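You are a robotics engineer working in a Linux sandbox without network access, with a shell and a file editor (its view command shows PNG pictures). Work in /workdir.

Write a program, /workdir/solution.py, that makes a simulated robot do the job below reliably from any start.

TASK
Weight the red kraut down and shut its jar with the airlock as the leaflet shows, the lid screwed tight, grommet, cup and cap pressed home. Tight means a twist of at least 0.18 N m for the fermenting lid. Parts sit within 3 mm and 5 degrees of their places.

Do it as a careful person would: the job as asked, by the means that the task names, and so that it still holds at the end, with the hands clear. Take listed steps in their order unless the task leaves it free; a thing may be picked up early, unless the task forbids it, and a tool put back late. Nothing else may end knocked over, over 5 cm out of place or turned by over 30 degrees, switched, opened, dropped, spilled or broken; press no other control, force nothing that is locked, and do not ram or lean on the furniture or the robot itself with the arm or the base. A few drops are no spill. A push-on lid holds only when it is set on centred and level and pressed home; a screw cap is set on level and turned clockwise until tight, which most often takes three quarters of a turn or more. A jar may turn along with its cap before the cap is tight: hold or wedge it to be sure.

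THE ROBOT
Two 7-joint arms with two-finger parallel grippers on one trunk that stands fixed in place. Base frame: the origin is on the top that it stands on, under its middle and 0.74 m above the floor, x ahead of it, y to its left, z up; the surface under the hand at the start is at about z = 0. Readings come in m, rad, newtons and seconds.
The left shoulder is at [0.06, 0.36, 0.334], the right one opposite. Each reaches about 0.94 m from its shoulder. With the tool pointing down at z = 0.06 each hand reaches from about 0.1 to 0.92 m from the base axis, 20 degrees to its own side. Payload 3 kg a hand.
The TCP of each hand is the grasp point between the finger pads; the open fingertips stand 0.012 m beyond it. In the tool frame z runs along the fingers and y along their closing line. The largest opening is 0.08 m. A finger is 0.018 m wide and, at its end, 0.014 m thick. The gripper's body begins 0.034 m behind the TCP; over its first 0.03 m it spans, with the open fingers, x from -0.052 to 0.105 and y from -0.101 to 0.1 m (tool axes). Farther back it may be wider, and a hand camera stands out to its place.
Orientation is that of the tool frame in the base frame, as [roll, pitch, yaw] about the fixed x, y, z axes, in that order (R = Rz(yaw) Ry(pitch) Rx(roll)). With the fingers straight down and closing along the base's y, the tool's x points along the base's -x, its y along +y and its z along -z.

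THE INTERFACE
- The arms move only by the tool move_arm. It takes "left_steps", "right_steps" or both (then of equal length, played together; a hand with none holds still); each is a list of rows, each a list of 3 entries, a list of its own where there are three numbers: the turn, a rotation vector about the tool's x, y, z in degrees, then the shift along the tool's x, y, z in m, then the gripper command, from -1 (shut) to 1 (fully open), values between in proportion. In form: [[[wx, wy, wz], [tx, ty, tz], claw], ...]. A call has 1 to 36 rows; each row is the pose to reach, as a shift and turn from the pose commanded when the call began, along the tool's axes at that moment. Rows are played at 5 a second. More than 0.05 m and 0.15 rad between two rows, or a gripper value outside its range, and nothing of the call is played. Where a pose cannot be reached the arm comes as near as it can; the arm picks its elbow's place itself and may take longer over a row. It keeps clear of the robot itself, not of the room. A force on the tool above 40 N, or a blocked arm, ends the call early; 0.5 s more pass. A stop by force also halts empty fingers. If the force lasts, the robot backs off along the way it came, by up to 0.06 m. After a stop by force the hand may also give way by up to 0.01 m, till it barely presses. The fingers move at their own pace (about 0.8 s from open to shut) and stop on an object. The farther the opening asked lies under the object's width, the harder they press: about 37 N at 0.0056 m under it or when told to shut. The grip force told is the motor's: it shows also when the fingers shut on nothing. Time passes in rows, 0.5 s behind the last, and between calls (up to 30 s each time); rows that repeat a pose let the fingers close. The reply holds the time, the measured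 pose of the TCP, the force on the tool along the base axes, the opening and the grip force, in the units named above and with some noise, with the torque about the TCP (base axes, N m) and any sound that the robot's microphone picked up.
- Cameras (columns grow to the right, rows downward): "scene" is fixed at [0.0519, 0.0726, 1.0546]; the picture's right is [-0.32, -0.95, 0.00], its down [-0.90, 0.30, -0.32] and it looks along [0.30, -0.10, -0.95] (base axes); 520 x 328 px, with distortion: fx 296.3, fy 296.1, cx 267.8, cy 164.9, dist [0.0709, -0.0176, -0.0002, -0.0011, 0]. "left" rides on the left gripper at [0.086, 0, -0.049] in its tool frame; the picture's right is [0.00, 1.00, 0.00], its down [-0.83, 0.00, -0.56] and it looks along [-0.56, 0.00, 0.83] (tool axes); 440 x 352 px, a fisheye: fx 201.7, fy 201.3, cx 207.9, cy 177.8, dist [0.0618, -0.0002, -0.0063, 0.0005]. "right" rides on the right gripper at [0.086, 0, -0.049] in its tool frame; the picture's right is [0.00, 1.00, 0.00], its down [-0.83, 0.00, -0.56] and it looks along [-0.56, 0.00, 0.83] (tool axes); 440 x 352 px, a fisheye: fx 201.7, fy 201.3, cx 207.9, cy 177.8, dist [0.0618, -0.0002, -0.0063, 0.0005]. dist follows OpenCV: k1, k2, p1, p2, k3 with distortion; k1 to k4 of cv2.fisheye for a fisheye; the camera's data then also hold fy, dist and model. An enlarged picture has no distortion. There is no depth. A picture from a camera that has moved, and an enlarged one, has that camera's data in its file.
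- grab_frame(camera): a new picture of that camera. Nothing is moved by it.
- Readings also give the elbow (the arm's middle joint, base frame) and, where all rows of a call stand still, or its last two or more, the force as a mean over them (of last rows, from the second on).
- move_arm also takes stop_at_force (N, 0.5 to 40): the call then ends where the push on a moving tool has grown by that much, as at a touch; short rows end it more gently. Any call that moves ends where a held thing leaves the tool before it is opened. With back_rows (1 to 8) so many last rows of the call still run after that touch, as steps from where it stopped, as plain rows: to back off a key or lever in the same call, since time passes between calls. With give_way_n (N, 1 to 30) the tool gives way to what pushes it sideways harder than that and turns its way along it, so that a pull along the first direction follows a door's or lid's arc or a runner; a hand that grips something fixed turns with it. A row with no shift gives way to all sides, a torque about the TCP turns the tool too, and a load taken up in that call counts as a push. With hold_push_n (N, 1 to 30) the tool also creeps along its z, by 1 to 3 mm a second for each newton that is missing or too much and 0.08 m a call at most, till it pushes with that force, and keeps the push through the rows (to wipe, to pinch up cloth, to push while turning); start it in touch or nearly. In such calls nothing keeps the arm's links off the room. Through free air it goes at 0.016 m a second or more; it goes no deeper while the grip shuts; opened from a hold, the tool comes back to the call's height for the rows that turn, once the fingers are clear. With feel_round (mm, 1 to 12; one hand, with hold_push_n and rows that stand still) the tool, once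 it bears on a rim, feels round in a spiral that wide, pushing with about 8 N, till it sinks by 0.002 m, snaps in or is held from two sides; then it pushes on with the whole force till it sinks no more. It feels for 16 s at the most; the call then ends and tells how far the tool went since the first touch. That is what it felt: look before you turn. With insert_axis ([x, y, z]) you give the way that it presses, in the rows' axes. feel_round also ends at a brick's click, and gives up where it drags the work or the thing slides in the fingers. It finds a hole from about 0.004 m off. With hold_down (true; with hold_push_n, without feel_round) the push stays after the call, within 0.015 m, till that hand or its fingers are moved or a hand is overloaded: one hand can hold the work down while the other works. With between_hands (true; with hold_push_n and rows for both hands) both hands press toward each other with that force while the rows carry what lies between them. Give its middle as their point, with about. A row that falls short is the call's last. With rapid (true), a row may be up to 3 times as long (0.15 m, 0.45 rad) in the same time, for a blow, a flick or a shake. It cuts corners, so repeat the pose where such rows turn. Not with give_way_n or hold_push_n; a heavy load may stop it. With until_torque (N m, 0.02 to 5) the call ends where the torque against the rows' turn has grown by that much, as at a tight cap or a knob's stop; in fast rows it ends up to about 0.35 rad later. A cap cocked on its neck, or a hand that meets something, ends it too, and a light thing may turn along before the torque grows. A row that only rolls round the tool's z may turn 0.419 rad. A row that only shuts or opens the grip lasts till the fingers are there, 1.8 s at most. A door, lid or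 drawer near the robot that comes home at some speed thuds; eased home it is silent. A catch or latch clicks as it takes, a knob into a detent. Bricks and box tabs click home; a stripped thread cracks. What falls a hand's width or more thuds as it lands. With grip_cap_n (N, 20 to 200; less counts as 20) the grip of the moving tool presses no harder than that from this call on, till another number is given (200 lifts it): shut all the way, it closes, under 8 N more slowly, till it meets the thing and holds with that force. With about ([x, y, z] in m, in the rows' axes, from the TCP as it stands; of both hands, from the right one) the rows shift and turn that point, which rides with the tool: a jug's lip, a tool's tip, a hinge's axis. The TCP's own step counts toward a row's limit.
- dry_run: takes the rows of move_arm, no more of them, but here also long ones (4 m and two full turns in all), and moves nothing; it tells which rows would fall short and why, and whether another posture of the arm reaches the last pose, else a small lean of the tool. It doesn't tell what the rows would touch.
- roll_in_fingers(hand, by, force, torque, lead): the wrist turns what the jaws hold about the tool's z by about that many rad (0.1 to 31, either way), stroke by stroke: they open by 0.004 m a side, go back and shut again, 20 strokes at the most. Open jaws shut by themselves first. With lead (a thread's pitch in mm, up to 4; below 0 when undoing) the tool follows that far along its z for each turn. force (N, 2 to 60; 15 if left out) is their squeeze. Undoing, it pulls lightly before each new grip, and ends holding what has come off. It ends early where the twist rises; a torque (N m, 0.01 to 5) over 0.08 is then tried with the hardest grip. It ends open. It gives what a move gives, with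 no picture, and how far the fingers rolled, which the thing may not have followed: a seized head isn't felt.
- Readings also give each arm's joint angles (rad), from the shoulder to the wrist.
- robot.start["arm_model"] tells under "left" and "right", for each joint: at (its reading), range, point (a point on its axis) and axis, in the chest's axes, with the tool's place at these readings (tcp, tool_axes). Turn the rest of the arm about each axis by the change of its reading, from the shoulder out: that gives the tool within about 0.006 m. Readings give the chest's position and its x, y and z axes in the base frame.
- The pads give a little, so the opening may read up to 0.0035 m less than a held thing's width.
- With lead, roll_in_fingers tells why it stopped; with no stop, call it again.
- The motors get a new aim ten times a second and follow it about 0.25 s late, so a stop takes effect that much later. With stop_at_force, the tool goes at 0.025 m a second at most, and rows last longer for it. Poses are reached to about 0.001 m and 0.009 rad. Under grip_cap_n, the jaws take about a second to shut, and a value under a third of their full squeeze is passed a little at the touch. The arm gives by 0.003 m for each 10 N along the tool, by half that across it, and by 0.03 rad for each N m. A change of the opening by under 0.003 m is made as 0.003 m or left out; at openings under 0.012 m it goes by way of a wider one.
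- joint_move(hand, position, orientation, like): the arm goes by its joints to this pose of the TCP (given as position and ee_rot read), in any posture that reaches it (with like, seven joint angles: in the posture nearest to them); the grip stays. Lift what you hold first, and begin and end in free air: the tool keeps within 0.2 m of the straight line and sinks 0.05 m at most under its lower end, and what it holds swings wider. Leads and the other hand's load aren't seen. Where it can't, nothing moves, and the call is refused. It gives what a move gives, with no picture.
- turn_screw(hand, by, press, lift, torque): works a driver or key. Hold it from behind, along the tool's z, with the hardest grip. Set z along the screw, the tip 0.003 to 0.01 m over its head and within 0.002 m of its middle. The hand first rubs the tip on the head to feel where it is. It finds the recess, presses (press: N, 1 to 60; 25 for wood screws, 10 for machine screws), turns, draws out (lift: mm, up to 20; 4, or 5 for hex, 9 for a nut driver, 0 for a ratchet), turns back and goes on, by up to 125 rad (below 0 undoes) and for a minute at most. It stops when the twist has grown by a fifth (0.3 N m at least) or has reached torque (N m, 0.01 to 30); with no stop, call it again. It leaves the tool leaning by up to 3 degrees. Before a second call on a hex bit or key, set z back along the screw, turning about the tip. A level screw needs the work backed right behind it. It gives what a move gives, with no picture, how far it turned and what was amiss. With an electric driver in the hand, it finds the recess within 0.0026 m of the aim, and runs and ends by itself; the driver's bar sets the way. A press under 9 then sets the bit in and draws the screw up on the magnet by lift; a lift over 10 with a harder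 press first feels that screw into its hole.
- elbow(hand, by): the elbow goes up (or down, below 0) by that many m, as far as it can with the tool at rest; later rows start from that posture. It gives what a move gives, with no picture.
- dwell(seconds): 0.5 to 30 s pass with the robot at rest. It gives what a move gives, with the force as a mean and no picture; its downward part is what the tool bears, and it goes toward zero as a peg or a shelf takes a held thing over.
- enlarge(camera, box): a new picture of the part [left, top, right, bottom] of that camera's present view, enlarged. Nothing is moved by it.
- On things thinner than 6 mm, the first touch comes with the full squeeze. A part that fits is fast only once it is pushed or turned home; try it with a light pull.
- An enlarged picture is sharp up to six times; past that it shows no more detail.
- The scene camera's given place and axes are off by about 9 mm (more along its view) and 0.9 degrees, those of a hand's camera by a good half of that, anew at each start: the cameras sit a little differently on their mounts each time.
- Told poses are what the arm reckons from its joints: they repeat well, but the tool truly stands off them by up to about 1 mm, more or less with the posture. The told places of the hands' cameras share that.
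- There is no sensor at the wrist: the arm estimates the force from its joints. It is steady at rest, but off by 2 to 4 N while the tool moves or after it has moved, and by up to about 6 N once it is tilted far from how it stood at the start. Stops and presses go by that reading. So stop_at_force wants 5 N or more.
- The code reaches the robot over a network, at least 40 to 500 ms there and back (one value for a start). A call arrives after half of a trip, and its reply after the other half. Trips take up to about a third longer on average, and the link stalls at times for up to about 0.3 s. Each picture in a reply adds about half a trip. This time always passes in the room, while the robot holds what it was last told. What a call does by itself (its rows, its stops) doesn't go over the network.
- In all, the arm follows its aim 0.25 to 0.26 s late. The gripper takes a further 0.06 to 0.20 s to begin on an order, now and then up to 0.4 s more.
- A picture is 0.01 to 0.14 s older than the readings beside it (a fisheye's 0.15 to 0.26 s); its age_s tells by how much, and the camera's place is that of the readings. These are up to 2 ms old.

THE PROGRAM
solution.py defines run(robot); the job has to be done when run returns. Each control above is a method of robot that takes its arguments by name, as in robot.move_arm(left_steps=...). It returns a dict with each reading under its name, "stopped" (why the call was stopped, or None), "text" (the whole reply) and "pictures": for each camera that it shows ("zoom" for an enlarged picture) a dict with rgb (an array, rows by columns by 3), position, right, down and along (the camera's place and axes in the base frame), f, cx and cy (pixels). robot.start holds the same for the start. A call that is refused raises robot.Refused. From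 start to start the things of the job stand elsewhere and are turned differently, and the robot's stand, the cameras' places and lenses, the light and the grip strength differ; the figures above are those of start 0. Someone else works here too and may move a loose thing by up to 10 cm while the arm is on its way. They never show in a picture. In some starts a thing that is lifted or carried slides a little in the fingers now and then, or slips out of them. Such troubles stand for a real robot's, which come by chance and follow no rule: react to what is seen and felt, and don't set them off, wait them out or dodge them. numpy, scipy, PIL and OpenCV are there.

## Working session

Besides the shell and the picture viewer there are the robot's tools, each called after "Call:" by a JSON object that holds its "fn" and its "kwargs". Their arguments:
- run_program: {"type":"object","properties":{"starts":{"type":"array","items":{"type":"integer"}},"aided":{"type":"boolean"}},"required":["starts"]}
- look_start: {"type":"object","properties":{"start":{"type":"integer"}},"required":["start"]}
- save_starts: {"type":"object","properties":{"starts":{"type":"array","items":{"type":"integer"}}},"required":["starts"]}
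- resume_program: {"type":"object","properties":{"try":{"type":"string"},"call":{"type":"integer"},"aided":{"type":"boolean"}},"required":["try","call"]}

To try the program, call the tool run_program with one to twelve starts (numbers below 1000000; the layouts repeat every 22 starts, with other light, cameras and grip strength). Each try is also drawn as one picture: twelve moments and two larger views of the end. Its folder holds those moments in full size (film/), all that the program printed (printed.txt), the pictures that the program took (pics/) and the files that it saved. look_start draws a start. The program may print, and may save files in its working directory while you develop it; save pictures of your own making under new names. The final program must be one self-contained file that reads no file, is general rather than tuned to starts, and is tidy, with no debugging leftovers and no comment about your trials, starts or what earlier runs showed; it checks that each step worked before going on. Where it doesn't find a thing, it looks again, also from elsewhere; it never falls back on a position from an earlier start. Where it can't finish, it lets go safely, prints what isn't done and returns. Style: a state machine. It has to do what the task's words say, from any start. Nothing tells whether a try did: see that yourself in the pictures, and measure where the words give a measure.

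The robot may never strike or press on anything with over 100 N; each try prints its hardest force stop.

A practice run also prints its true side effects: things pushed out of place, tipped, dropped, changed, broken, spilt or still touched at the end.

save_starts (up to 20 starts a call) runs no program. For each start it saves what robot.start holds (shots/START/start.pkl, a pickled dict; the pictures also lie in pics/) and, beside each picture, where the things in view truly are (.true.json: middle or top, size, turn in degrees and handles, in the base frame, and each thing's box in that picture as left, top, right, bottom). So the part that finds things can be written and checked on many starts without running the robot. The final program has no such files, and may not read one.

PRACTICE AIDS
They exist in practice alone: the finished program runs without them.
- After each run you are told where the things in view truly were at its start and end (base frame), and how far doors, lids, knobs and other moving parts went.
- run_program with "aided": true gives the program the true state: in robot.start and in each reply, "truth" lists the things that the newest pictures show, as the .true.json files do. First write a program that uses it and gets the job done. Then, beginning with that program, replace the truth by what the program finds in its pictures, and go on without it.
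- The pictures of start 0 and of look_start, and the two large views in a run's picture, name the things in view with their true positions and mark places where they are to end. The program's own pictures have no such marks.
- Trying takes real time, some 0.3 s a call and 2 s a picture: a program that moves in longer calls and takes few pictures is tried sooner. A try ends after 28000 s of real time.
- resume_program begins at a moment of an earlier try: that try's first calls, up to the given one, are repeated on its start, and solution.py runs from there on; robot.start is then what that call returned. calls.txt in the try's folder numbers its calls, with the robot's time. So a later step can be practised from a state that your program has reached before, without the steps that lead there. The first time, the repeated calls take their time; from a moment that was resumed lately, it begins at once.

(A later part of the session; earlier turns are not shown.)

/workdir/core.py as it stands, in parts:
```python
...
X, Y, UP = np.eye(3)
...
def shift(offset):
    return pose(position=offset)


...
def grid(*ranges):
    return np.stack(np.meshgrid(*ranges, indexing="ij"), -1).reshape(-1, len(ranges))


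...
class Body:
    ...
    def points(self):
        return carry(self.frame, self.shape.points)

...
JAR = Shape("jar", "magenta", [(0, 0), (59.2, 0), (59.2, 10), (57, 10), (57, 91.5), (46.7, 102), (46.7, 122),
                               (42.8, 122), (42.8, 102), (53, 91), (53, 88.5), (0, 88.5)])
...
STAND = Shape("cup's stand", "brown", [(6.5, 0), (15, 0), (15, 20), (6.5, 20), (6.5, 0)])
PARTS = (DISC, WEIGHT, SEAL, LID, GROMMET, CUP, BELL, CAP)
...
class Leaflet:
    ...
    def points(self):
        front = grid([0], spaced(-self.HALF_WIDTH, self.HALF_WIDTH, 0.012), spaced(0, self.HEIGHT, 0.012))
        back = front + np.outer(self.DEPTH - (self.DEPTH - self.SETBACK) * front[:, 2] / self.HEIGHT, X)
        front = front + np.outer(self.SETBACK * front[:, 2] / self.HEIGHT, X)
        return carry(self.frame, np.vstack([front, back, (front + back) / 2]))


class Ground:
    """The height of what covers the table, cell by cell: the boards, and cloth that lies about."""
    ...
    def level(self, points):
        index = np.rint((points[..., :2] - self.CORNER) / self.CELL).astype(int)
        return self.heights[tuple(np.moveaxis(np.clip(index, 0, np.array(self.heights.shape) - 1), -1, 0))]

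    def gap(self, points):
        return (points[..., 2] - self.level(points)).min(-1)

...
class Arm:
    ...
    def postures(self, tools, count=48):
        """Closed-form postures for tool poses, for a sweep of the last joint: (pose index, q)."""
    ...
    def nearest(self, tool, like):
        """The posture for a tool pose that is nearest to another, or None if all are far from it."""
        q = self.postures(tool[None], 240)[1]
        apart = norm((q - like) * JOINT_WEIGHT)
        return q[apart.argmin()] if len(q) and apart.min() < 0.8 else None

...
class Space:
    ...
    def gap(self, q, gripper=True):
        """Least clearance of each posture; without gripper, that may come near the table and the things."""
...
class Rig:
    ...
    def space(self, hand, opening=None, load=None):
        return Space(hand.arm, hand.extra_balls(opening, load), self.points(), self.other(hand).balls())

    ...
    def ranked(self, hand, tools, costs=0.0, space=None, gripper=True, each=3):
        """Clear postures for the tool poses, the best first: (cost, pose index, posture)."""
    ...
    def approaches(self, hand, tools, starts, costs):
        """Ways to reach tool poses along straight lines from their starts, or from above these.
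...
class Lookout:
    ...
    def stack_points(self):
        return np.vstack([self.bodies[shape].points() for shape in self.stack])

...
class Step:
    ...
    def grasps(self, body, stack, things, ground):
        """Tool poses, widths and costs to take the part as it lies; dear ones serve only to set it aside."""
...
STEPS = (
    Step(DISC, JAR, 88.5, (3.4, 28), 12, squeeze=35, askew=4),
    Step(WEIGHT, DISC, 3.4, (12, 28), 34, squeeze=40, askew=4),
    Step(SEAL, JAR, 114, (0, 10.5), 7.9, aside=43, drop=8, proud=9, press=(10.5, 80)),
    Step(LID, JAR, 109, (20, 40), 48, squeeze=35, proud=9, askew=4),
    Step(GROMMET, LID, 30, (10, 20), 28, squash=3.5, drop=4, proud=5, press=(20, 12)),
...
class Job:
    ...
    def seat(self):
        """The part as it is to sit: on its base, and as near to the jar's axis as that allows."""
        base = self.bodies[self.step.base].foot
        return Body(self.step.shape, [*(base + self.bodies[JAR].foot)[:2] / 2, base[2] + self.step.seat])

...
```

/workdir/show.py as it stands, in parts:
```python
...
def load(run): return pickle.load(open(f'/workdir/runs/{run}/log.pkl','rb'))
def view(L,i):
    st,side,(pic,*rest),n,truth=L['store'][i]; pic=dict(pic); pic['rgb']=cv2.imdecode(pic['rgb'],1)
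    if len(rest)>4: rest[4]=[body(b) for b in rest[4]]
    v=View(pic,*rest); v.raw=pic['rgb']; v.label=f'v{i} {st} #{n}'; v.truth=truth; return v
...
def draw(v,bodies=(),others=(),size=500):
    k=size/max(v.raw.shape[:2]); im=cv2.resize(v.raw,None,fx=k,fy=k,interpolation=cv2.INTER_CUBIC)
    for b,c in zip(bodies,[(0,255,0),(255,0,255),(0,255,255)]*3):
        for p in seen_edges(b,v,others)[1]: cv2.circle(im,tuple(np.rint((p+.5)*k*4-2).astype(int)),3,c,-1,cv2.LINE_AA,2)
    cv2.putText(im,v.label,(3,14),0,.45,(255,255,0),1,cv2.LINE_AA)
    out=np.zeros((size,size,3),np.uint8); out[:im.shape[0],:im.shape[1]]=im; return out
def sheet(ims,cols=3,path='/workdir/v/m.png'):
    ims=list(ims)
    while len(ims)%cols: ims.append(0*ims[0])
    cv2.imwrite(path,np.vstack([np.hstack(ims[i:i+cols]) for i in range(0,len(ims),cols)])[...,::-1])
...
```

View /workdir/v/m.png

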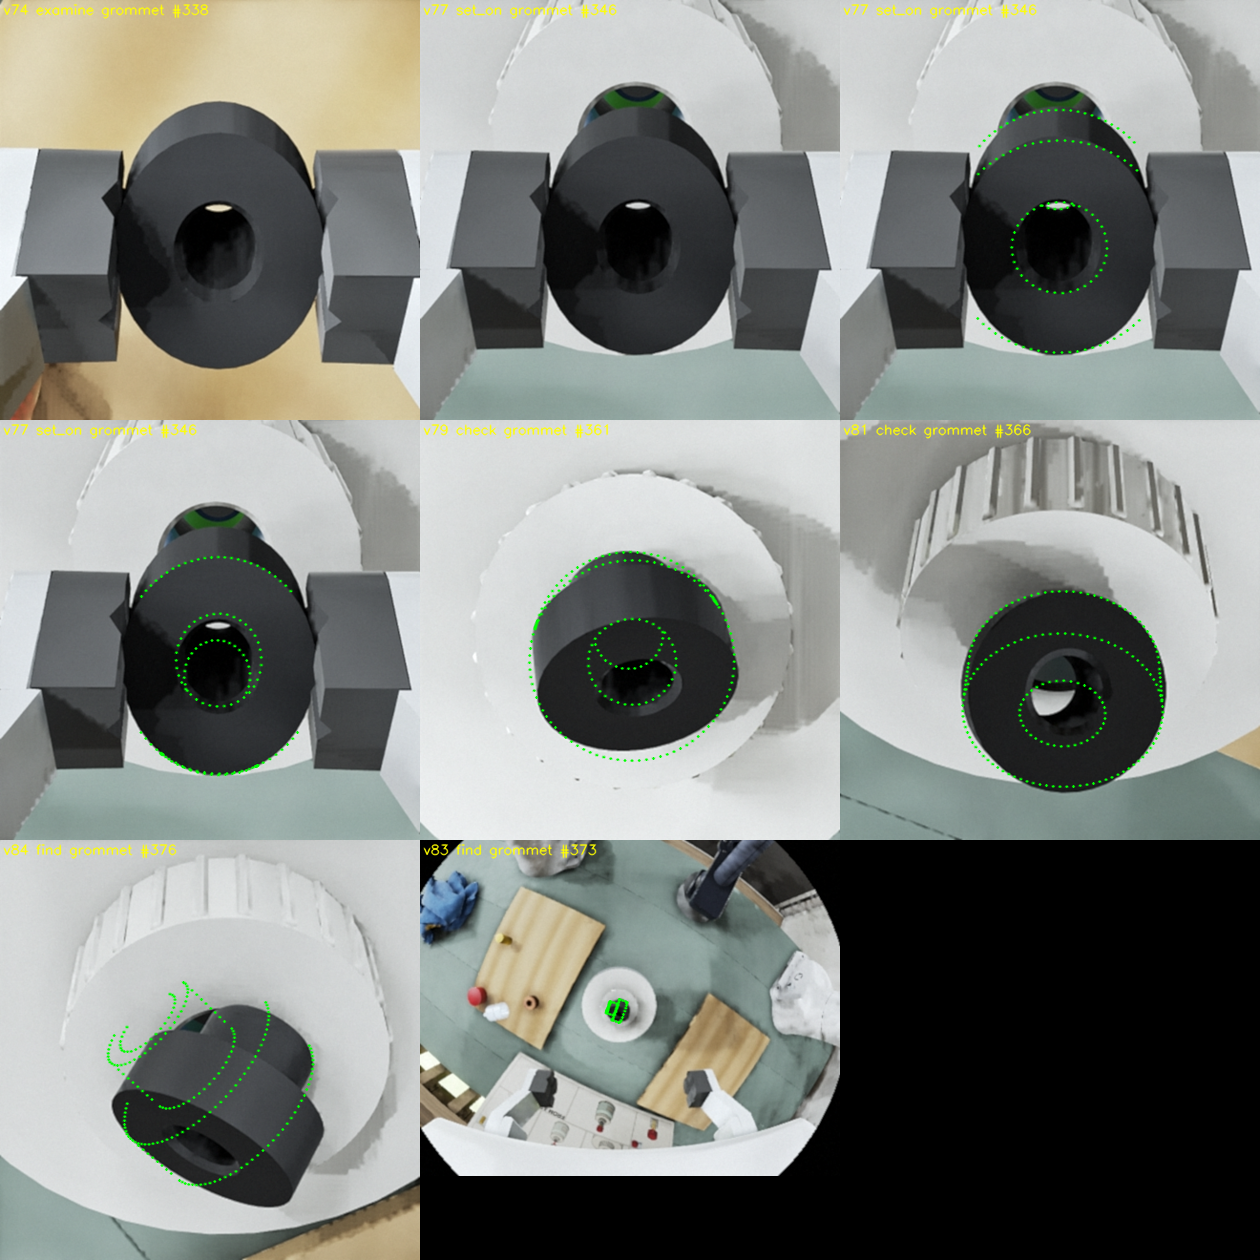

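```bash
cd /workdir && for r in runs/02[0-5]_start*; do awk -v r=$r '/^== /{st=$2" "$3} st~/(pick|examine|set_on) grommet/ && / c2[0-9] /{match($0,/ w[0-9.]+ g[0-9]+/); w=substr($0,RSTART,RLENGTH); if(w!=last){ s=($0~/left the tool/)?" LEFT":""; printf "%s%s%s |", (first[r]++?"":"\n" r ": "), w, s}; last=w}' $r/log.txt; done; echo; for s in 5 9 6; do grep -A12 "== examine grommet" runs/025_start$s/log.txt | grep -E "F[0-9]+ measure grommet" | head -3 | cut -c1-200; grep -E "F[0-9]+ measure grommet" runs/025_start$s/log.txt | tail -12 | cut -c1-200; echo; done
```

```text
runs/020_start1:  w23.5 g3 LEFT | w25.2 g3 | w25.8 g4 | w26.9 g11 |
runs/022_start1:  w25.5 g4 | w26.2 g7 | w27.2 g13 |
runs/025_start1:  w23.1 g7 LEFT | w23.1 g6 | w23.1 g7 | w26.9 g10 | w27.5 g15 | w27.9 g0 | | w27.5 g15 | w25.5 g4 | w25.5 g3 | | w19.7 g18 LEFT |
runs/025_start5:  w24.8 g4 | w25.7 g8 | w26.8 g11 |
runs/025_start6:  w20.1 g19 LEFT | w25.2 g3 | w25.8 g7 | w26.9 g9 | w26.5 g11 |
runs/025_start9:  w25.5 g3 | w25.5 g4 | w26.2 g5 | w27.2 g8 |
   F57 measure grommet v[81] foot [ 479.4 -250.3   68.4] tilt 0.4 moved [ 2.2  0.6 -0.4] 0.3deg q0.91 o0.84 err [ 1.4  0.6 -0.6] tilt 0 
   F59 measure grommet v[84] foot [217.8  24.8 161.8] tilt 0.4 moved [-0.9  0.6  0.7] 0.3deg q0.82 o0.87 err [-0.2 -0.1 -0.2] tilt 0 
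   F56 measure grommet v[80] foot [ 477.5 -250.5   -0.3] tilt 0.3 moved [ 0.3 -0.  -0.3] 0.3deg q0.87 o0.93 err [-0.4  0.5 -0.3] tilt 0 
   F57 measure grommet v[81] foot [ 479.4 -250.3   68.4] tilt 0.4 moved [ 2.2  0.6 -0.4] 0.3deg q0.91 o0.84 err [ 1.4  0.6 -0.6] tilt 0 
   F59 measure grommet v[84] foot [217.8  24.8 161.8] tilt 0.4 moved [-0.9  0.6  0.7] 0.3deg q0.82 o0.87 err [-0.2 -0.1 -0.2] tilt 0 
   F61 measure grommet v[86, 88] foot [219.   24.1 140.1] tilt 0.6 moved [ 0.4 -0.2  1. ] 0.6deg q0.91 o0.93 err [-0.1  0.2  0.1] tilt 0 
   F63 measure grommet v[90] foot [218.7  24.  139.8] tilt 0.6 moved [-0.3 -0.1 -0.3] 0.1deg q0.93 o0.93 err [-0.4  0.1 -0.2] tilt 0 
   F64 measure grommet v[91, 93] foot [218.8  24.2 138.5] tilt 0.4 moved [ 0.1  0.3 -1.6] 0.4deg q0.90 o0.93 err [-0.2 -0.7 -0.5] tilt 0 
   F74 measure grommet v[106] foot [218.6  24.7 138.6] tilt 0.1 moved [-0.2  0.5 -0.4] 0.1deg q0.85 o0.92 err [-0.4 -0.3 -0.4] tilt 0 
   F76 measure grommet v[106, 108] foot [218.6  24.7 138.6] tilt 0.1 moved [-0.   0.  -0.4] 0.1deg q0.85 o0.92 err [-0.4 -0.3 -0.4] tilt 0 

   F53 measure grommet v[74] foot [ 259.7 -343.8   78.7] tilt 2.1 moved [ 0.9  0.9 -1.1] 2.1deg q0.81 o0.69 err [ 0.   0.2 -1.3] tilt 0 
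   F55 measure grommet v[77] foot [307.3   4.1 162.1] tilt 1.1 moved [-0.2  0.1  1.3] 1.1deg q0.72 o0.49 err [0.1 0.1 0.1] tilt 2 
   F52 measure grommet v[73] foot [ 259.  -344.7    9.7] tilt 3.9 moved [-0.9 -0.4 -0.2] 2.4deg q0.85 o0.44 err [-0.4 -0.5 -0.4] tilt 0 
   F53 measure grommet v[74] foot [ 259.7 -343.8   78.7] tilt 2.1 moved [ 0.9  0.9 -1.1] 2.1deg q0.81 o0.69 err [ 0.   0.2 -1.3] tilt 0 
   F55 measure grommet v[77] foot [307.3   4.1 162.1] tilt 1.1 moved [-0.2  0.1  1.3] 1.1deg q0.72 o0.49 err [0.1 0.1 0.1] tilt 2 
   F57 measure grommet v[79, 81] foot [307.3   4.  140.1] tilt 0.6 moved [ 0.2 -0.   1.1] 0.6deg q0.84 o0.57 err [0.2 0.  0.1] tilt 0 
   F59 measure grommet v[83] foot [307.3   4.3 139.7] tilt 0.6 moved [-0.1  0.2 -0.4] 0.1deg q0.87 o0.59 err [ 0.2  0.3 -0.3] tilt 0 
   F60 measure grommet v[84, 86] foot [306.8   4.  139. ] tilt 0.3 moved [-0.5 -0.3 -1.1] 0.4deg q0.90 o0.60 err [-0.3 -0.  -0. ] tilt 0 
   F71 measure grommet v[99] foot [307.2   3.8 138.6] tilt 0.0 moved [ 0.3 -0.3 -0.4] 0.0deg q0.92 o0.52 err [ 0.2 -0.2 -0.4] tilt 0 
   F73 measure grommet v[99, 101] foot [306.7   4.2 137.9] tilt 0.0 moved [-0.5  0.4 -1.1] 0.0deg q0.90 o0.50 err [-0.3  0.2 -1.1] tilt 0 

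   F60 measure grommet v[82] foot [ 428.6 -336.    80.1] tilt 0.4 moved [-1.6  0.2 -0.7] 0.1deg q0.88 o0.81 err [-0.4 -0.   0.1] tilt 0 
   F62 measure grommet v[85] foot [201.2 -65.6 155. ] tilt 0.4 moved [-0.6 -0.6 -6.3] 0.6deg q0.91 o0.92 err [ 0.2  1.3 -1. ] tilt 1 
   F51 measure grommet v[73] FAILED foot [ 431.7 -250.9    9.5] tilt 0.3 moved [0. 0. 0.] 0.0deg q0.00 o0.00 err [ 2.7 87.1 -0.5] tilt 0 
   F55 measure grommet v[77] foot [ 429.8 -337.4   10.6] tilt 0.5 moved [ 1.3 -0.8  1.5] 0.0deg q0.96 o0.90 err [0.8 0.6 0.6] tilt 0 
   F59 measure grommet v[81] foot [ 430.6 -336.9   11. ] tilt 0.3 moved [1.3 0.2 1.1] 0.2deg q0.95 o0.89 err [1.6 0.1 1. ] tilt 0 
   F60 measure grommet v[82] foot [ 428.6 -336.    80.1] tilt 0.4 moved [-1.6  0.2 -0.7] 0.1deg q0.88 o0.81 err [-0.4 -0.   0.1] tilt 0 
   F62 measure grommet v[85] foot [201.2 -65.6 155. ] tilt 0.4 moved [-0.6 -0.6 -6.3] 0.6deg q0.91 o0.92 err [ 0.2  1.3 -1. ] tilt 1 
   F64 measure grommet v[87, 89] foot [201.7 -66.2 142. ] tilt 0.1 moved [ 0.1 -0.7  1.1] 0.1deg q0.90 o0.94 err [-0.3  0.9  0. ] tilt 0 
   F66 measure grommet v[91] foot [201.6 -66.2 141.4] tilt 0.1 moved [-0.1 -0.  -0.6] 0.0deg q0.95 o0.92 err [-0.4  0.8 -0.6] tilt 0 
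   F67 measure grommet v[92, 94] foot [202.  -65.7 139.6] tilt 0.4 moved [ 0.4  0.5 -2.5] 0.4deg q0.88 o0.94 err [ 0.   0.4 -1.4] tilt 0 
   F74 measure grommet v[102] foot [202.2 -65.3 140. ] tilt 0.0 moved [0.2 0.6 1. ] 0.0deg q0.85 o0.92 err [ 0.2  0.7 -1. ] tilt 0 
   F76 measure grommet v[102, 104] foot [202.2 -65.3 140. ] tilt 0.0 moved [0. 0. 1.] 0.0deg q0.85 o0.92 err [ 0.2  0.7 -1. ] tilt 0 
```

```bash
cd /workdir && ls runs/025_start0/*.gz | tail -30 | tr '\n' ' '; cat mock.py | head -40; cat > off.py <<'EOF'
"""Offline helpers: load a saved job state with the current core."""
import sys,gzip,pickle,numpy as np
sys.path.insert(0,'/workdir')
import core
from core import *
np.set_printoptions(precision=1, suppress=True, linewidth=200)
SHAPES={s.name:s for s in (JAR,STAND,*PARTS)}
def blank(name): return getattr(core,name).__new__(getattr(core,name))
def state(path):
    class U(pickle.Unpickler):
        def persistent_load(self,i):
            if i=='robot': return None
            if i=='blank': return blank
            if i=='cells': return grid(np.arange(230),np.arange(500))*Ground.CELL+Ground.CORNER
            return SHAPES[i[6:]] if i.startswith('shape:') else next(s for s in STEPS if s.shape.name==i[5:])
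    job,name,n,truth=U(gzip.open('/workdir/runs/'+path)).load(); return job,name,truth
EOF
cat > /tmp/t1.py <<'EOF'
import sys; sys.path.insert(0,'/workdir')
from off import *
job,name,truth=state(sys.argv[1]); print(name)
rig,lookout,step,body=job.rig,job.lookout,job.step,job.part
print(body.foot*1e3, body.tilt, lookout.ground.level(body.foot))
stack=lookout.stack_points()-job.seat().foot
tools,widths,costs=step.grasps(body,stack,rig.points(step.shape),lookout.ground)
for t,w,c in sorted(zip(tools,widths,costs),key=lambda e:e[2])[:60:2]:
    print(t[:3,3]*1e3, 'z',t[:3,2].round(2).tolist(),'x',t[:3,0].round(2).tolist(), w, round(c,1))
print(len(tools))
for h in rig.hands:
    i,q=h.arm.postures(tools,120); sp=rig.space(h); print(h.side,len(i), (sp.gap(q,False)>0.008).sum() if len(q) else 0, len(list(rig.approaches(h,tools,tools@shift(-UP*0.07),costs))))
EOF
f=$(ls runs/025_start0/state_37*.gz | head -1); echo $f; python3 /tmp/t1.py 025_start0/state_370.gz
```

```text
runs/025_start0/state_372.gz runs/025_start0/state_380.gz runs/025_start0/state_382.gz runs/025_start0/state_389.gz runs/025_start0/state_39.gz runs/025_start0/state_391.gz runs/025_start0/state_399.gz runs/025_start0/state_401.gz runs/025_start0/state_408.gz runs/025_start0/state_410.gz runs/025_start0/state_417.gz runs/025_start0/state_419.gz runs/025_start0/state_426.gz runs/025_start0/state_428.gz runs/025_start0/state_436.gz runs/025_start0/state_438.gz runs/025_start0/state_445.gz runs/025_start0/state_447.gz runs/025_start0/state_454.gz runs/025_start0/state_456.gz runs/025_start0/state_464.gz runs/025_start0/state_466.gz runs/025_start0/state_47.gz runs/025_start0/state_473.gz runs/025_start0/state_475.gz runs/025_start0/state_482.gz runs/025_start0/state_60.gz runs/025_start0/state_78.gz runs/025_start0/state_88.gz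 runs/025_start0/state_96.gz # kinematic stand-in for the robot, to catch slips of the pen before a real try
import sys,pickle,json,os,glob,numpy as np
os.makedirs('/tmp/mock',exist_ok=True)
k=sys.argv[1]; start=pickle.load(open(f'/workdir/shots/{k}/start.pkl','rb'))
truth={t['name']:t for f in glob.glob(f'/workdir/shots/{k}/pics/*.true.json') for t in json.load(open(f))['things']}
zoom=[r for t,r in pickle.load(open('/workdir/runs/008_start0/log.pkl','rb')) if t=='fing_left'][0]['pictures']['zoom']
os.chdir('/tmp/mock'); exec(compile(open('/workdir/solution.py').read(),'solution.py','exec'))
class Mock:
    class Refused(Exception): pass
    def __init__(s):
        s.start=dict(start,truth=list(truth.values())); s.r=dict(s.start); s.arm={h:Arm(h,start) for h in SIDES}
    def T(s,h): return pose(Rotation.from_euler('xyz',s.r[h+'_ee_rot']).as_matrix(),s.r[h+'_position'])
    def set(s,h,T,like):
        _,q=s.arm[h].postures(T[None],300)
        if len(q): s.r[h+'_joint angles']=q[norm(q-like).argmin()]
        s.r[h+'_position']=T[:3,3]; s.r[h+'_ee_rot']=Rotation.from_matrix(T[:3,:3]).as_euler('xyz')
    def rep(s): return dict(s.r,text='',pictures={})
    def joint_move(s,hand,position,orientation,like): s.set(hand,pose(Rotation.from_euler('xyz',orientation).as_matrix(),position),like); return s.rep()
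    def move_arm(s,**k):
        for h in SIDES:
            if h+'_steps' in k:
                w,t,c=k[h+'_steps'][-1]; s.set(h,s.T(h)@pose(Rotation.from_rotvec(w,degrees=True).as_matrix(),t),s.r[h+'_joint angles']); s.r[h+'_width']=(c+1)*0.04
        return s.rep()
    def dwell(s,**k): return s.rep()
    dry_run=roll_in_fingers=dwell
    def enlarge(s,camera,box): return dict(pictures={'zoom':zoom},text='',stopped=None)
    def grab_frame(s,camera): return dict(s.rep(),pictures={camera:start['pictures'][camera]})
run(Mock())
runs/025_start0/state_370.gz
pick
[ 257.3 -387.1   20.3] 176.65865725956357 0.0
[ 257.8 -385.9   16.2] z [-0.1, -0.27, -0.96] x [0.33, 0.9, -0.29] 0.028 96.1
[ 257.4 -386.3   16.2] z [0.02, -0.15, -0.99] x [0.0, 0.99, -0.15] 0.028 100.1
[ 257.7 -386.4   16.2] z [-0.08, -0.13, -0.99] x [0.49, 0.86, -0.15] 0.028 100.1
[ 257.8 -386.4   16.2] z [-0.11, -0.11, -0.99] x [0.63, 0.76, -0.15] 0.028 100.4
[ 257.4 -386.6   14.8] z [0.02, -0.01, -1.0] x [0.0, 1.0, -0.01] 0.028 103.9
[ 257.5 -386.6   14.8] z [-0.0, -0.01, -1.0] x [0.34, 0.94, -0.01] 0.028 104.0
[ 257.3 -386.7   16.3] z [0.05, -0.01, -1.0] x [-0.5, 0.87, -0.03] 0.028 104.2
[ 257.6 -386.7   14.8] z [-0.03, 0.0, -1.0] x [0.64, 0.77, -0.02] 0.028 105.7
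[ 257.3 -387.1   16.3] z [0.05, 0.12, -0.99] x [0.5, 0.86, 0.13] 0.028 108.7
[ 257.4 -387.1   16.3] z [0.01, 0.12, -0.99] x [-0.18, 0.98, 0.12] 0.028 108.9
[ 257.4 -387.1   16.3] z [0.03, 0.12, -0.99] x [0.17, 0.98, 0.13] 0.028 109.1
22
left 347 0 0
right 5 0 0
```

```bash
cd /workdir && python3 - <<'EOF'
import sys; sys.path.insert(0,'/workdir')
from show import *
L=load('025_start0'); L2=load('025_start17')
i2=[i for i,s in enumerate(L2['store']) if s[0]=='find grommet'][:3]
ims=[draw(view(L,i),size=450) for i in (83,84,85)]+[draw(view(L2,i),size=450) for i in i2]
sheet(ims,3)
EOF
```

```text
(no output)
```

View /workdir/v/m.png

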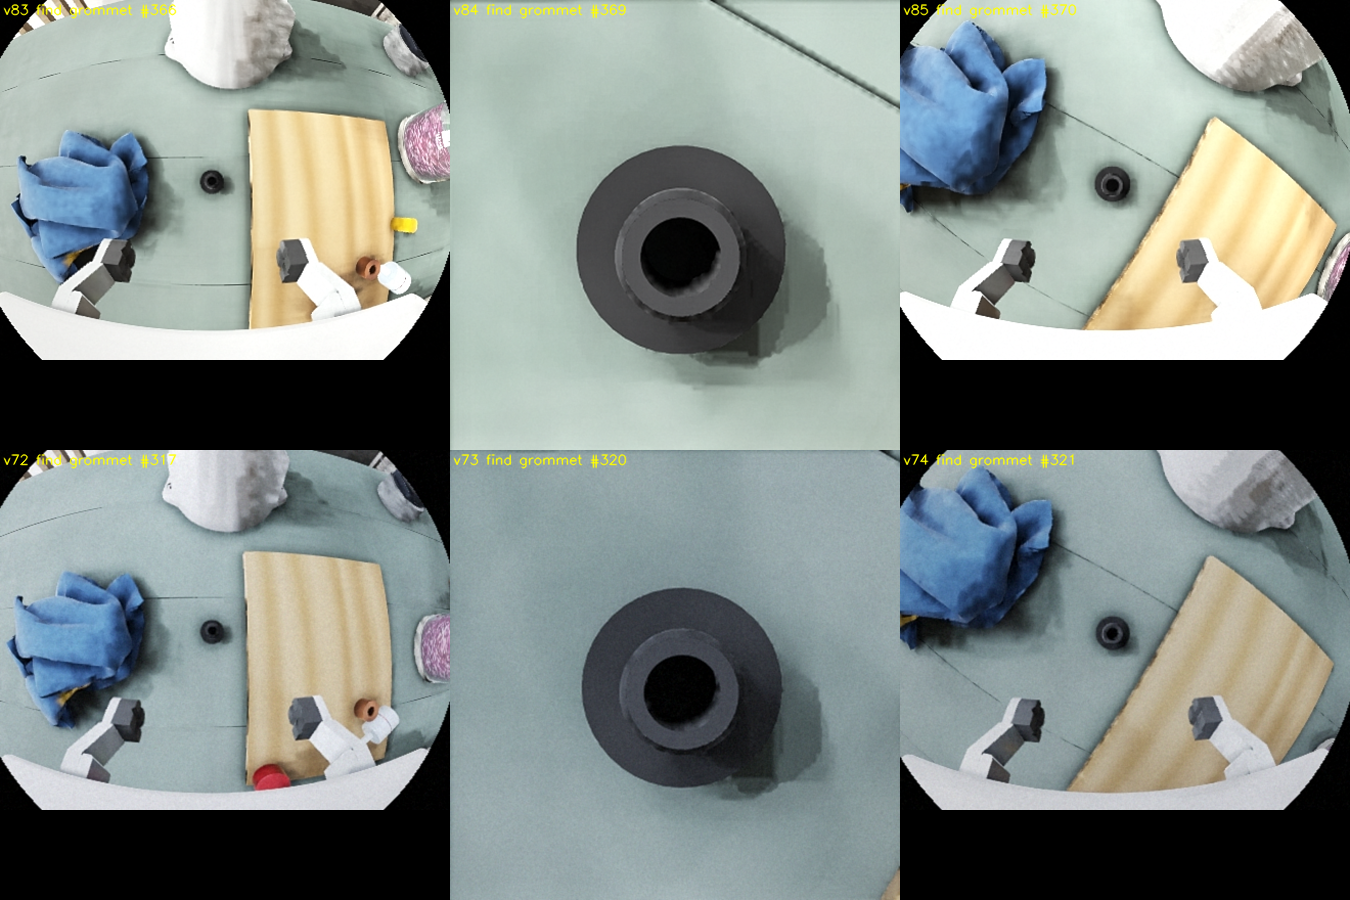

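```bash
cd /workdir && ./lg 025_start3 "== pick" 60 200 | grep -v truth; cat > /tmp/t2.py <<'EOF'
import sys; sys.path.insert(0,'/workdir')
from off import *
import glob
ims=[]
for r in ('025_start0','025_start17','025_start14','025_start6'):
    f=sorted(glob.glob(f'/workdir/runs/{r}/state_*.gz'),key=lambda s:int(s.split('_')[-1][:-3]))[0]
    job,name,truth=state(f[14:]); g=job.lookout.ground
    im=cv2.applyColorMap(np.uint8(np.clip(g.heights/0.075,0,1)**.5*255),cv2.COLORMAP_JET)
    t=truth.get('blue t-shirt'); print(t)
    def px(p): i=(np.array(p[:2])-g.CORNER)/g.CELL; return int(i[1]),int(i[0])
    if t:
        c,s=np.array(t['centre']),np.array(t['size']); cv2.rectangle(im,px(c-s/2),px(c+s/2),(255,255,255),1)
    for b in job.bodies.values(): cv2.circle(im,px(b.middle),int(b.shape.radius/g.CELL),(255,255,255),1)
    ims.append(im[::-1,::-1])
cv2.imwrite('/workdir/v/m.png',np.vstack([np.hstack(ims[:2]),np.hstack(ims[2:])]))
EOF
python3 /tmp/t2.py | cut -c1-400
```

```text
== pick packing disc cpu13 
 #50 t79 r join -> [187. 218.4 89.1] F[-0.2 0.1 0.3] Tz0.03 w79.9 g0 
 #51 t81 r join -> [199.8 217.9 78.7] F[-0.7 -0.4 0.4] Tz-0.09 w79.9 g0 
 #53 t84 r move 3r [0. 0. 0.] c19 -> [199.8 217.9 78.6] F[-0.8 -0.3 0.5] Tz-0.08 w19.0 g0 
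 F3 measure packing disc v[11] foot [157.1 239.1 8.6] tilt 11.4 moved [ 0.8 0. -0.3] 0.3deg q0.97 o0.95 err [0.2 0. 0.3] tilt 12 
 #56 t87 r move 2r [-0. 0.3 -0. ] [-1. 0.2 39.6] c19 -> [175.3 229.3 49.7] F[ 0.6 -1.3 0.6] Tz-0.13 w19.0 g0 
 #58 t90 r move 6r [ 0. 0. 30.] c19 stop_at_force=8 -> [155.9 237.9 28.9] F[ 0.5 -0.3 0.5] Tz0.03 w19.0 g0 
 #59 t92 r move 3r [0. 0. 0.] c0 grip_cap_n=35 -> [155.4 237.9 28.6] F[-0.4 -0.2 -0.3] Tz-0.09 w10.8 g33 
 #60 t93 r move 4r [ 14.2 1.4 -14. ] c0 -> [155.4 238.2 49.2] F[-0.6 1.1 -1.7] Tz-0.13 w10.8 g33 
 #61 t95 r move 4r [ 35.4 3.5 -35.1] c0 -> [155.8 238. 99.4] F[ 0. -1.2 -1. ] Tz-0.19 w10.8 g33 
== examine packing disc cpu16 
 F4 measure packing disc v[12] foot [157.3 239.1 79. ] tilt 12.3 moved [-0.1 0.1 -0.1] 0.9deg q0.95 o0.94 err [0.1 0. 0.6] tilt 12 
== set_aside packing disc cpu16 
 #64 t98 r join -> [223.6 233.8 88.1] F[ 0.1 -0.8 -0.8] Tz-0.08 w10.8 g33 
 #65 t101 r join -> [300.5 496.7 85.8] F[ 1.3 -1.6 0. ] Tz-0.01 w10.8 g33 
 #67 t105 r move 12r [ 0. -0. -0.] [-49.7 0. 33.5] c0 stop_at_force=6 -> [299.6 497.3 26.1] F[1.2 0.9 1.2] Tz0.09 w10.8 g33 
 LETGO above seat -82.5 off jar [-48.8 503.9] tilt 0.9 lean 56
 #68 t106 r move 3r [0. 0. 0.] c19 grip_cap_n=200 -> [299.9 497. 25.7] F[1.5 0.7 0.2] Tz0.07 w18.7 g0 
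 #69 t108 r move 4r [ 0. -0. -25.] c19 -> [303.5 477. 39.3] F[1.5 0. 0.3] Tz-0.02 w18.7 g0 
 #70 t110 r move 4r [ 49.7 0. -33.6] c19 -> [304.1 476.8 99.6] F[ 0.7 -0.2 -0.7] Tz-0.05 w18.7 g0 
 #71 t111 r move 3r [0. 0. 0.] c80 -> [304.1 477. 99.9] F[ 0.3 -0.1 -0.8] Tz-0.11 w79.7 g0 
== find packing disc cpu16 
 #72 t114 r join -> [329.2 443. 166.8] F[ 0.1 -1.1 -0.2] Tz-0.09 w79.7 g0 
 F5 identify packing disc v[13] foot [298.8 500. 0.4] tilt 2.5 moved [-2.3 3.9 -9.6] 2.5deg q0.82 o0.96 err [-0.5 0.6 0.4] tilt 0 margin 246
 #75 t119 r join -> [366.8 420.3 108.7] F[ 1. -1.3 1.5] Tz0.00 w79.7 g0 
 #76 t123 r join -> [365.7 430.8 96.1] F[ 1.3 -1.1 0.5] Tz0.09 w79.7 g0 
 #77 t125 r join -> [284.7 460.3 100.6] F[ 1. -0.7 -0.2] Tz0.08 w79.7 g0 
 F6 identify packing disc v[14, 13] foot [299. 499.8 0.5] tilt 0.1 moved [ 0.5 -0.8 0. ] 0.1deg q0.88 o0.96 err [-0. -0.2 0.5] tilt 0 margin 562
== pick packing disc cpu18 
== note packing disc cpu20 no hand can get there
== recover packing disc cpu20 
 #81 t132 r move 5r [ 0. -0. 0.] [ 30. 0. -52.] c80 -> [284.7 459.3 159.5] F[ 1.1 -1.5 1.6] Tz0.02 w79.7 g0 
 #82 t133 r move 3r [ 0. -0. 0.] c80 -> [284.8 459.4 159.9] F[ 1.1 -1.5 0.3] Tz0.01 w79.7 g0 
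== find packing disc cpu20 
 #83 t136 r join -> [324.7 427. 89.4] F[ 0.1 -0.5 2.3] Tz0.02 w79.7 g0 
 #84 t138 r join -> [333.5 421.1 89.4] F[-1.3 -0.7 0.4] Tz-0.17 w79.7 g0 
 #85 t140 r join -> [336. 421.2 101.1] F[-0.1 -1.1 -1.1] Tz-0.20 w79.7 g0 
 #86 t142 r join -> [334.7 429. 124.8] F[ 0.9 -1. -0.8] Tz-0.08 w79.7 g0 
 #87 t145 r join -> [328.7 443.1 160.6] F[ 1. -0.9 -0.6] Tz-0.06 w79.7 g0 
 F7 identify packing disc v[16] foot [299.2 500.2 -0.4] tilt 1.0 moved [ -1.8 1.4 -10.4] 1.0deg q0.77 o0.95 err [ 0.4 0.3 -0.4] tilt 0 margin 171
 #90 t150 r join -> [383.8 397.1 110. ] F[-0.5 1.1 -0.2] Tz-0.03 w79.7 g0 
 #91 t152 r join -> [426.9 348.2 66.5] F[0.2 0.2 0. ] Tz0.05 w79.7 g0 
 #92 t154 r join -> [355.9 404.9 70.1] F[ 0.8 -1.5 -0.1] Tz0.01 w79.7 g0 
 #93 t157 r join -> [284.9 459.8 99.5] F[ 1.6 -1.7 0.6] Tz0.03 w79.7 g0 
 F8 identify packing disc v[17, 16] foot [298.8 499.9 0.4] tilt 0.1 moved [-0.7 -0.4 0.8] 0.1deg q0.82 o0.96 err [-0.2 -0.1 0.4] tilt 0 margin 550
== pick packing disc cpu21 
== note packing disc cpu24 no hand can get there
== recover packing disc cpu24 
 #97 t164 r move 5r [ 30. 0. -52.] c80 -> [286. 459.7 159.8] F[ 0. -0.6 -0.1] Tz-0.16 w79.7 g0 
 #98 t166 r move 3r [0. 0. 0.] c80 -> [285.6 459.9 159.6] F[-0.2 -0.5 -0.4] Tz-0.16 w79.7 g0 
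== find packing disc cpu24 
 #99 t169 r join -> [318.6 436.4 125.8] F[0.8 0.2 2.3] Tz0.08 w79.7 g0 
 #100 t171 r join -> [346.6 414.6 98.6] F[0.6 0.8 0.6] Tz-0.04 w79.7 g0 
 #101 t174 r join -> [339.1 422.1 113.7] F[ 0.5 -1.1 0.1] Tz-0.04 w79.7 g0 
 #102 t176 r join -> [329. 443.2 161.6] F[ 0.3 -2.7 -0.4] Tz-0.17 w79.7 g0 
 F9 identify packing disc v[19] foot [299.2 500.1 0.1] tilt 1.4 moved [-1.6 1.2 -9.9] 1.4deg q0.75 o0.95 err [0.3 0.4 0.1] tilt 0 margin 155
 #105 t181 r join -> [325.6 435.4 121.6] F[ 0.2 -0.1 -0.2] Tz0.02 w79.7 g0 
{'name': 'blue t-shirt', 'centre': [0.285, -0.566, 0.028], 'corners': [[0.194, -0.488, 0.013], [0.27, -0.677, 0.011], [0.402, -0.614, 0.007], [0.29, -0.466, 0.038]], 'top_z': 0.073, 'own_corners': [[0.222, -0.548, 0.002], [0.251, -0.635, 0.002], [0.281, -0.662, 0.001], [0.241, -0.484, 0.001]], 'lies_open': 0.2, 'neck': [0.385, -0.587, 0.002]}Traceback (most recent call last):
  File "/tmp/t2.py", line 12, in <module>
    c,s=np.array(t['centre']),np.array(t['size']); cv2.rectangle(im,px(c-s/2),px(c+s/2),(255,255,255),1)
                                       ~^^^^^^^^
KeyError: 'size'
```

```bash
cd /workdir && sed -i "s/c,s=np.array(t\['centre'\]).*/cv2.polylines(im,[np.array([px(c) for c in t['corners']])],True,(255,255,255),1)/; s/; print(t)//" /tmp/t2.py && python3 /tmp/t2.py | cut -c1-400; cat > /tmp/t3.py <<'EOF'
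import sys; sys.path.insert(0,'/workdir')
from off import *
import glob
f=sorted(glob.glob(f'/workdir/runs/025_start3/state_8*.gz'),key=lambda s:int(s.split('_')[-1][:-3]))[0]
job,name,truth=state(f[14:]); print(name)
rig,lookout,step,body=job.rig,job.lookout,job.step,job.part
stack=lookout.stack_points()-job.seat().foot
tools,widths,costs=step.grasps(body,stack,rig.points(step.shape),lookout.ground)
h=rig.hands[0]; i,q=h.arm.postures(tools,120); sp=rig.space(h); g=sp.gap(q,False); print(len(tools),len(i),(g>0.008).sum(),g.max())
ways=list(itertools.islice(rig.ranked(h,tools,costs,sp,False,2),150)); print(len(ways))
starts=tools@shift(-UP*0.07)
for c,i,p in ways[:150:10]:
    p2=h.arm.nearest(starts[i],p); print(round(c,1),tools[i][:3,2].round(2).tolist(),tools[i][:3,0].round(2).tolist(),p, None if p2 is None else (sp.gap(p2[None],False),sp.gap(p2[None])))
print(len(list(rig.approaches(h,tools,starts,costs))))
EOF
python3 /tmp/t3.py
```

```text
pick
396 6911 0 -0.010064253948420289
0
0
```

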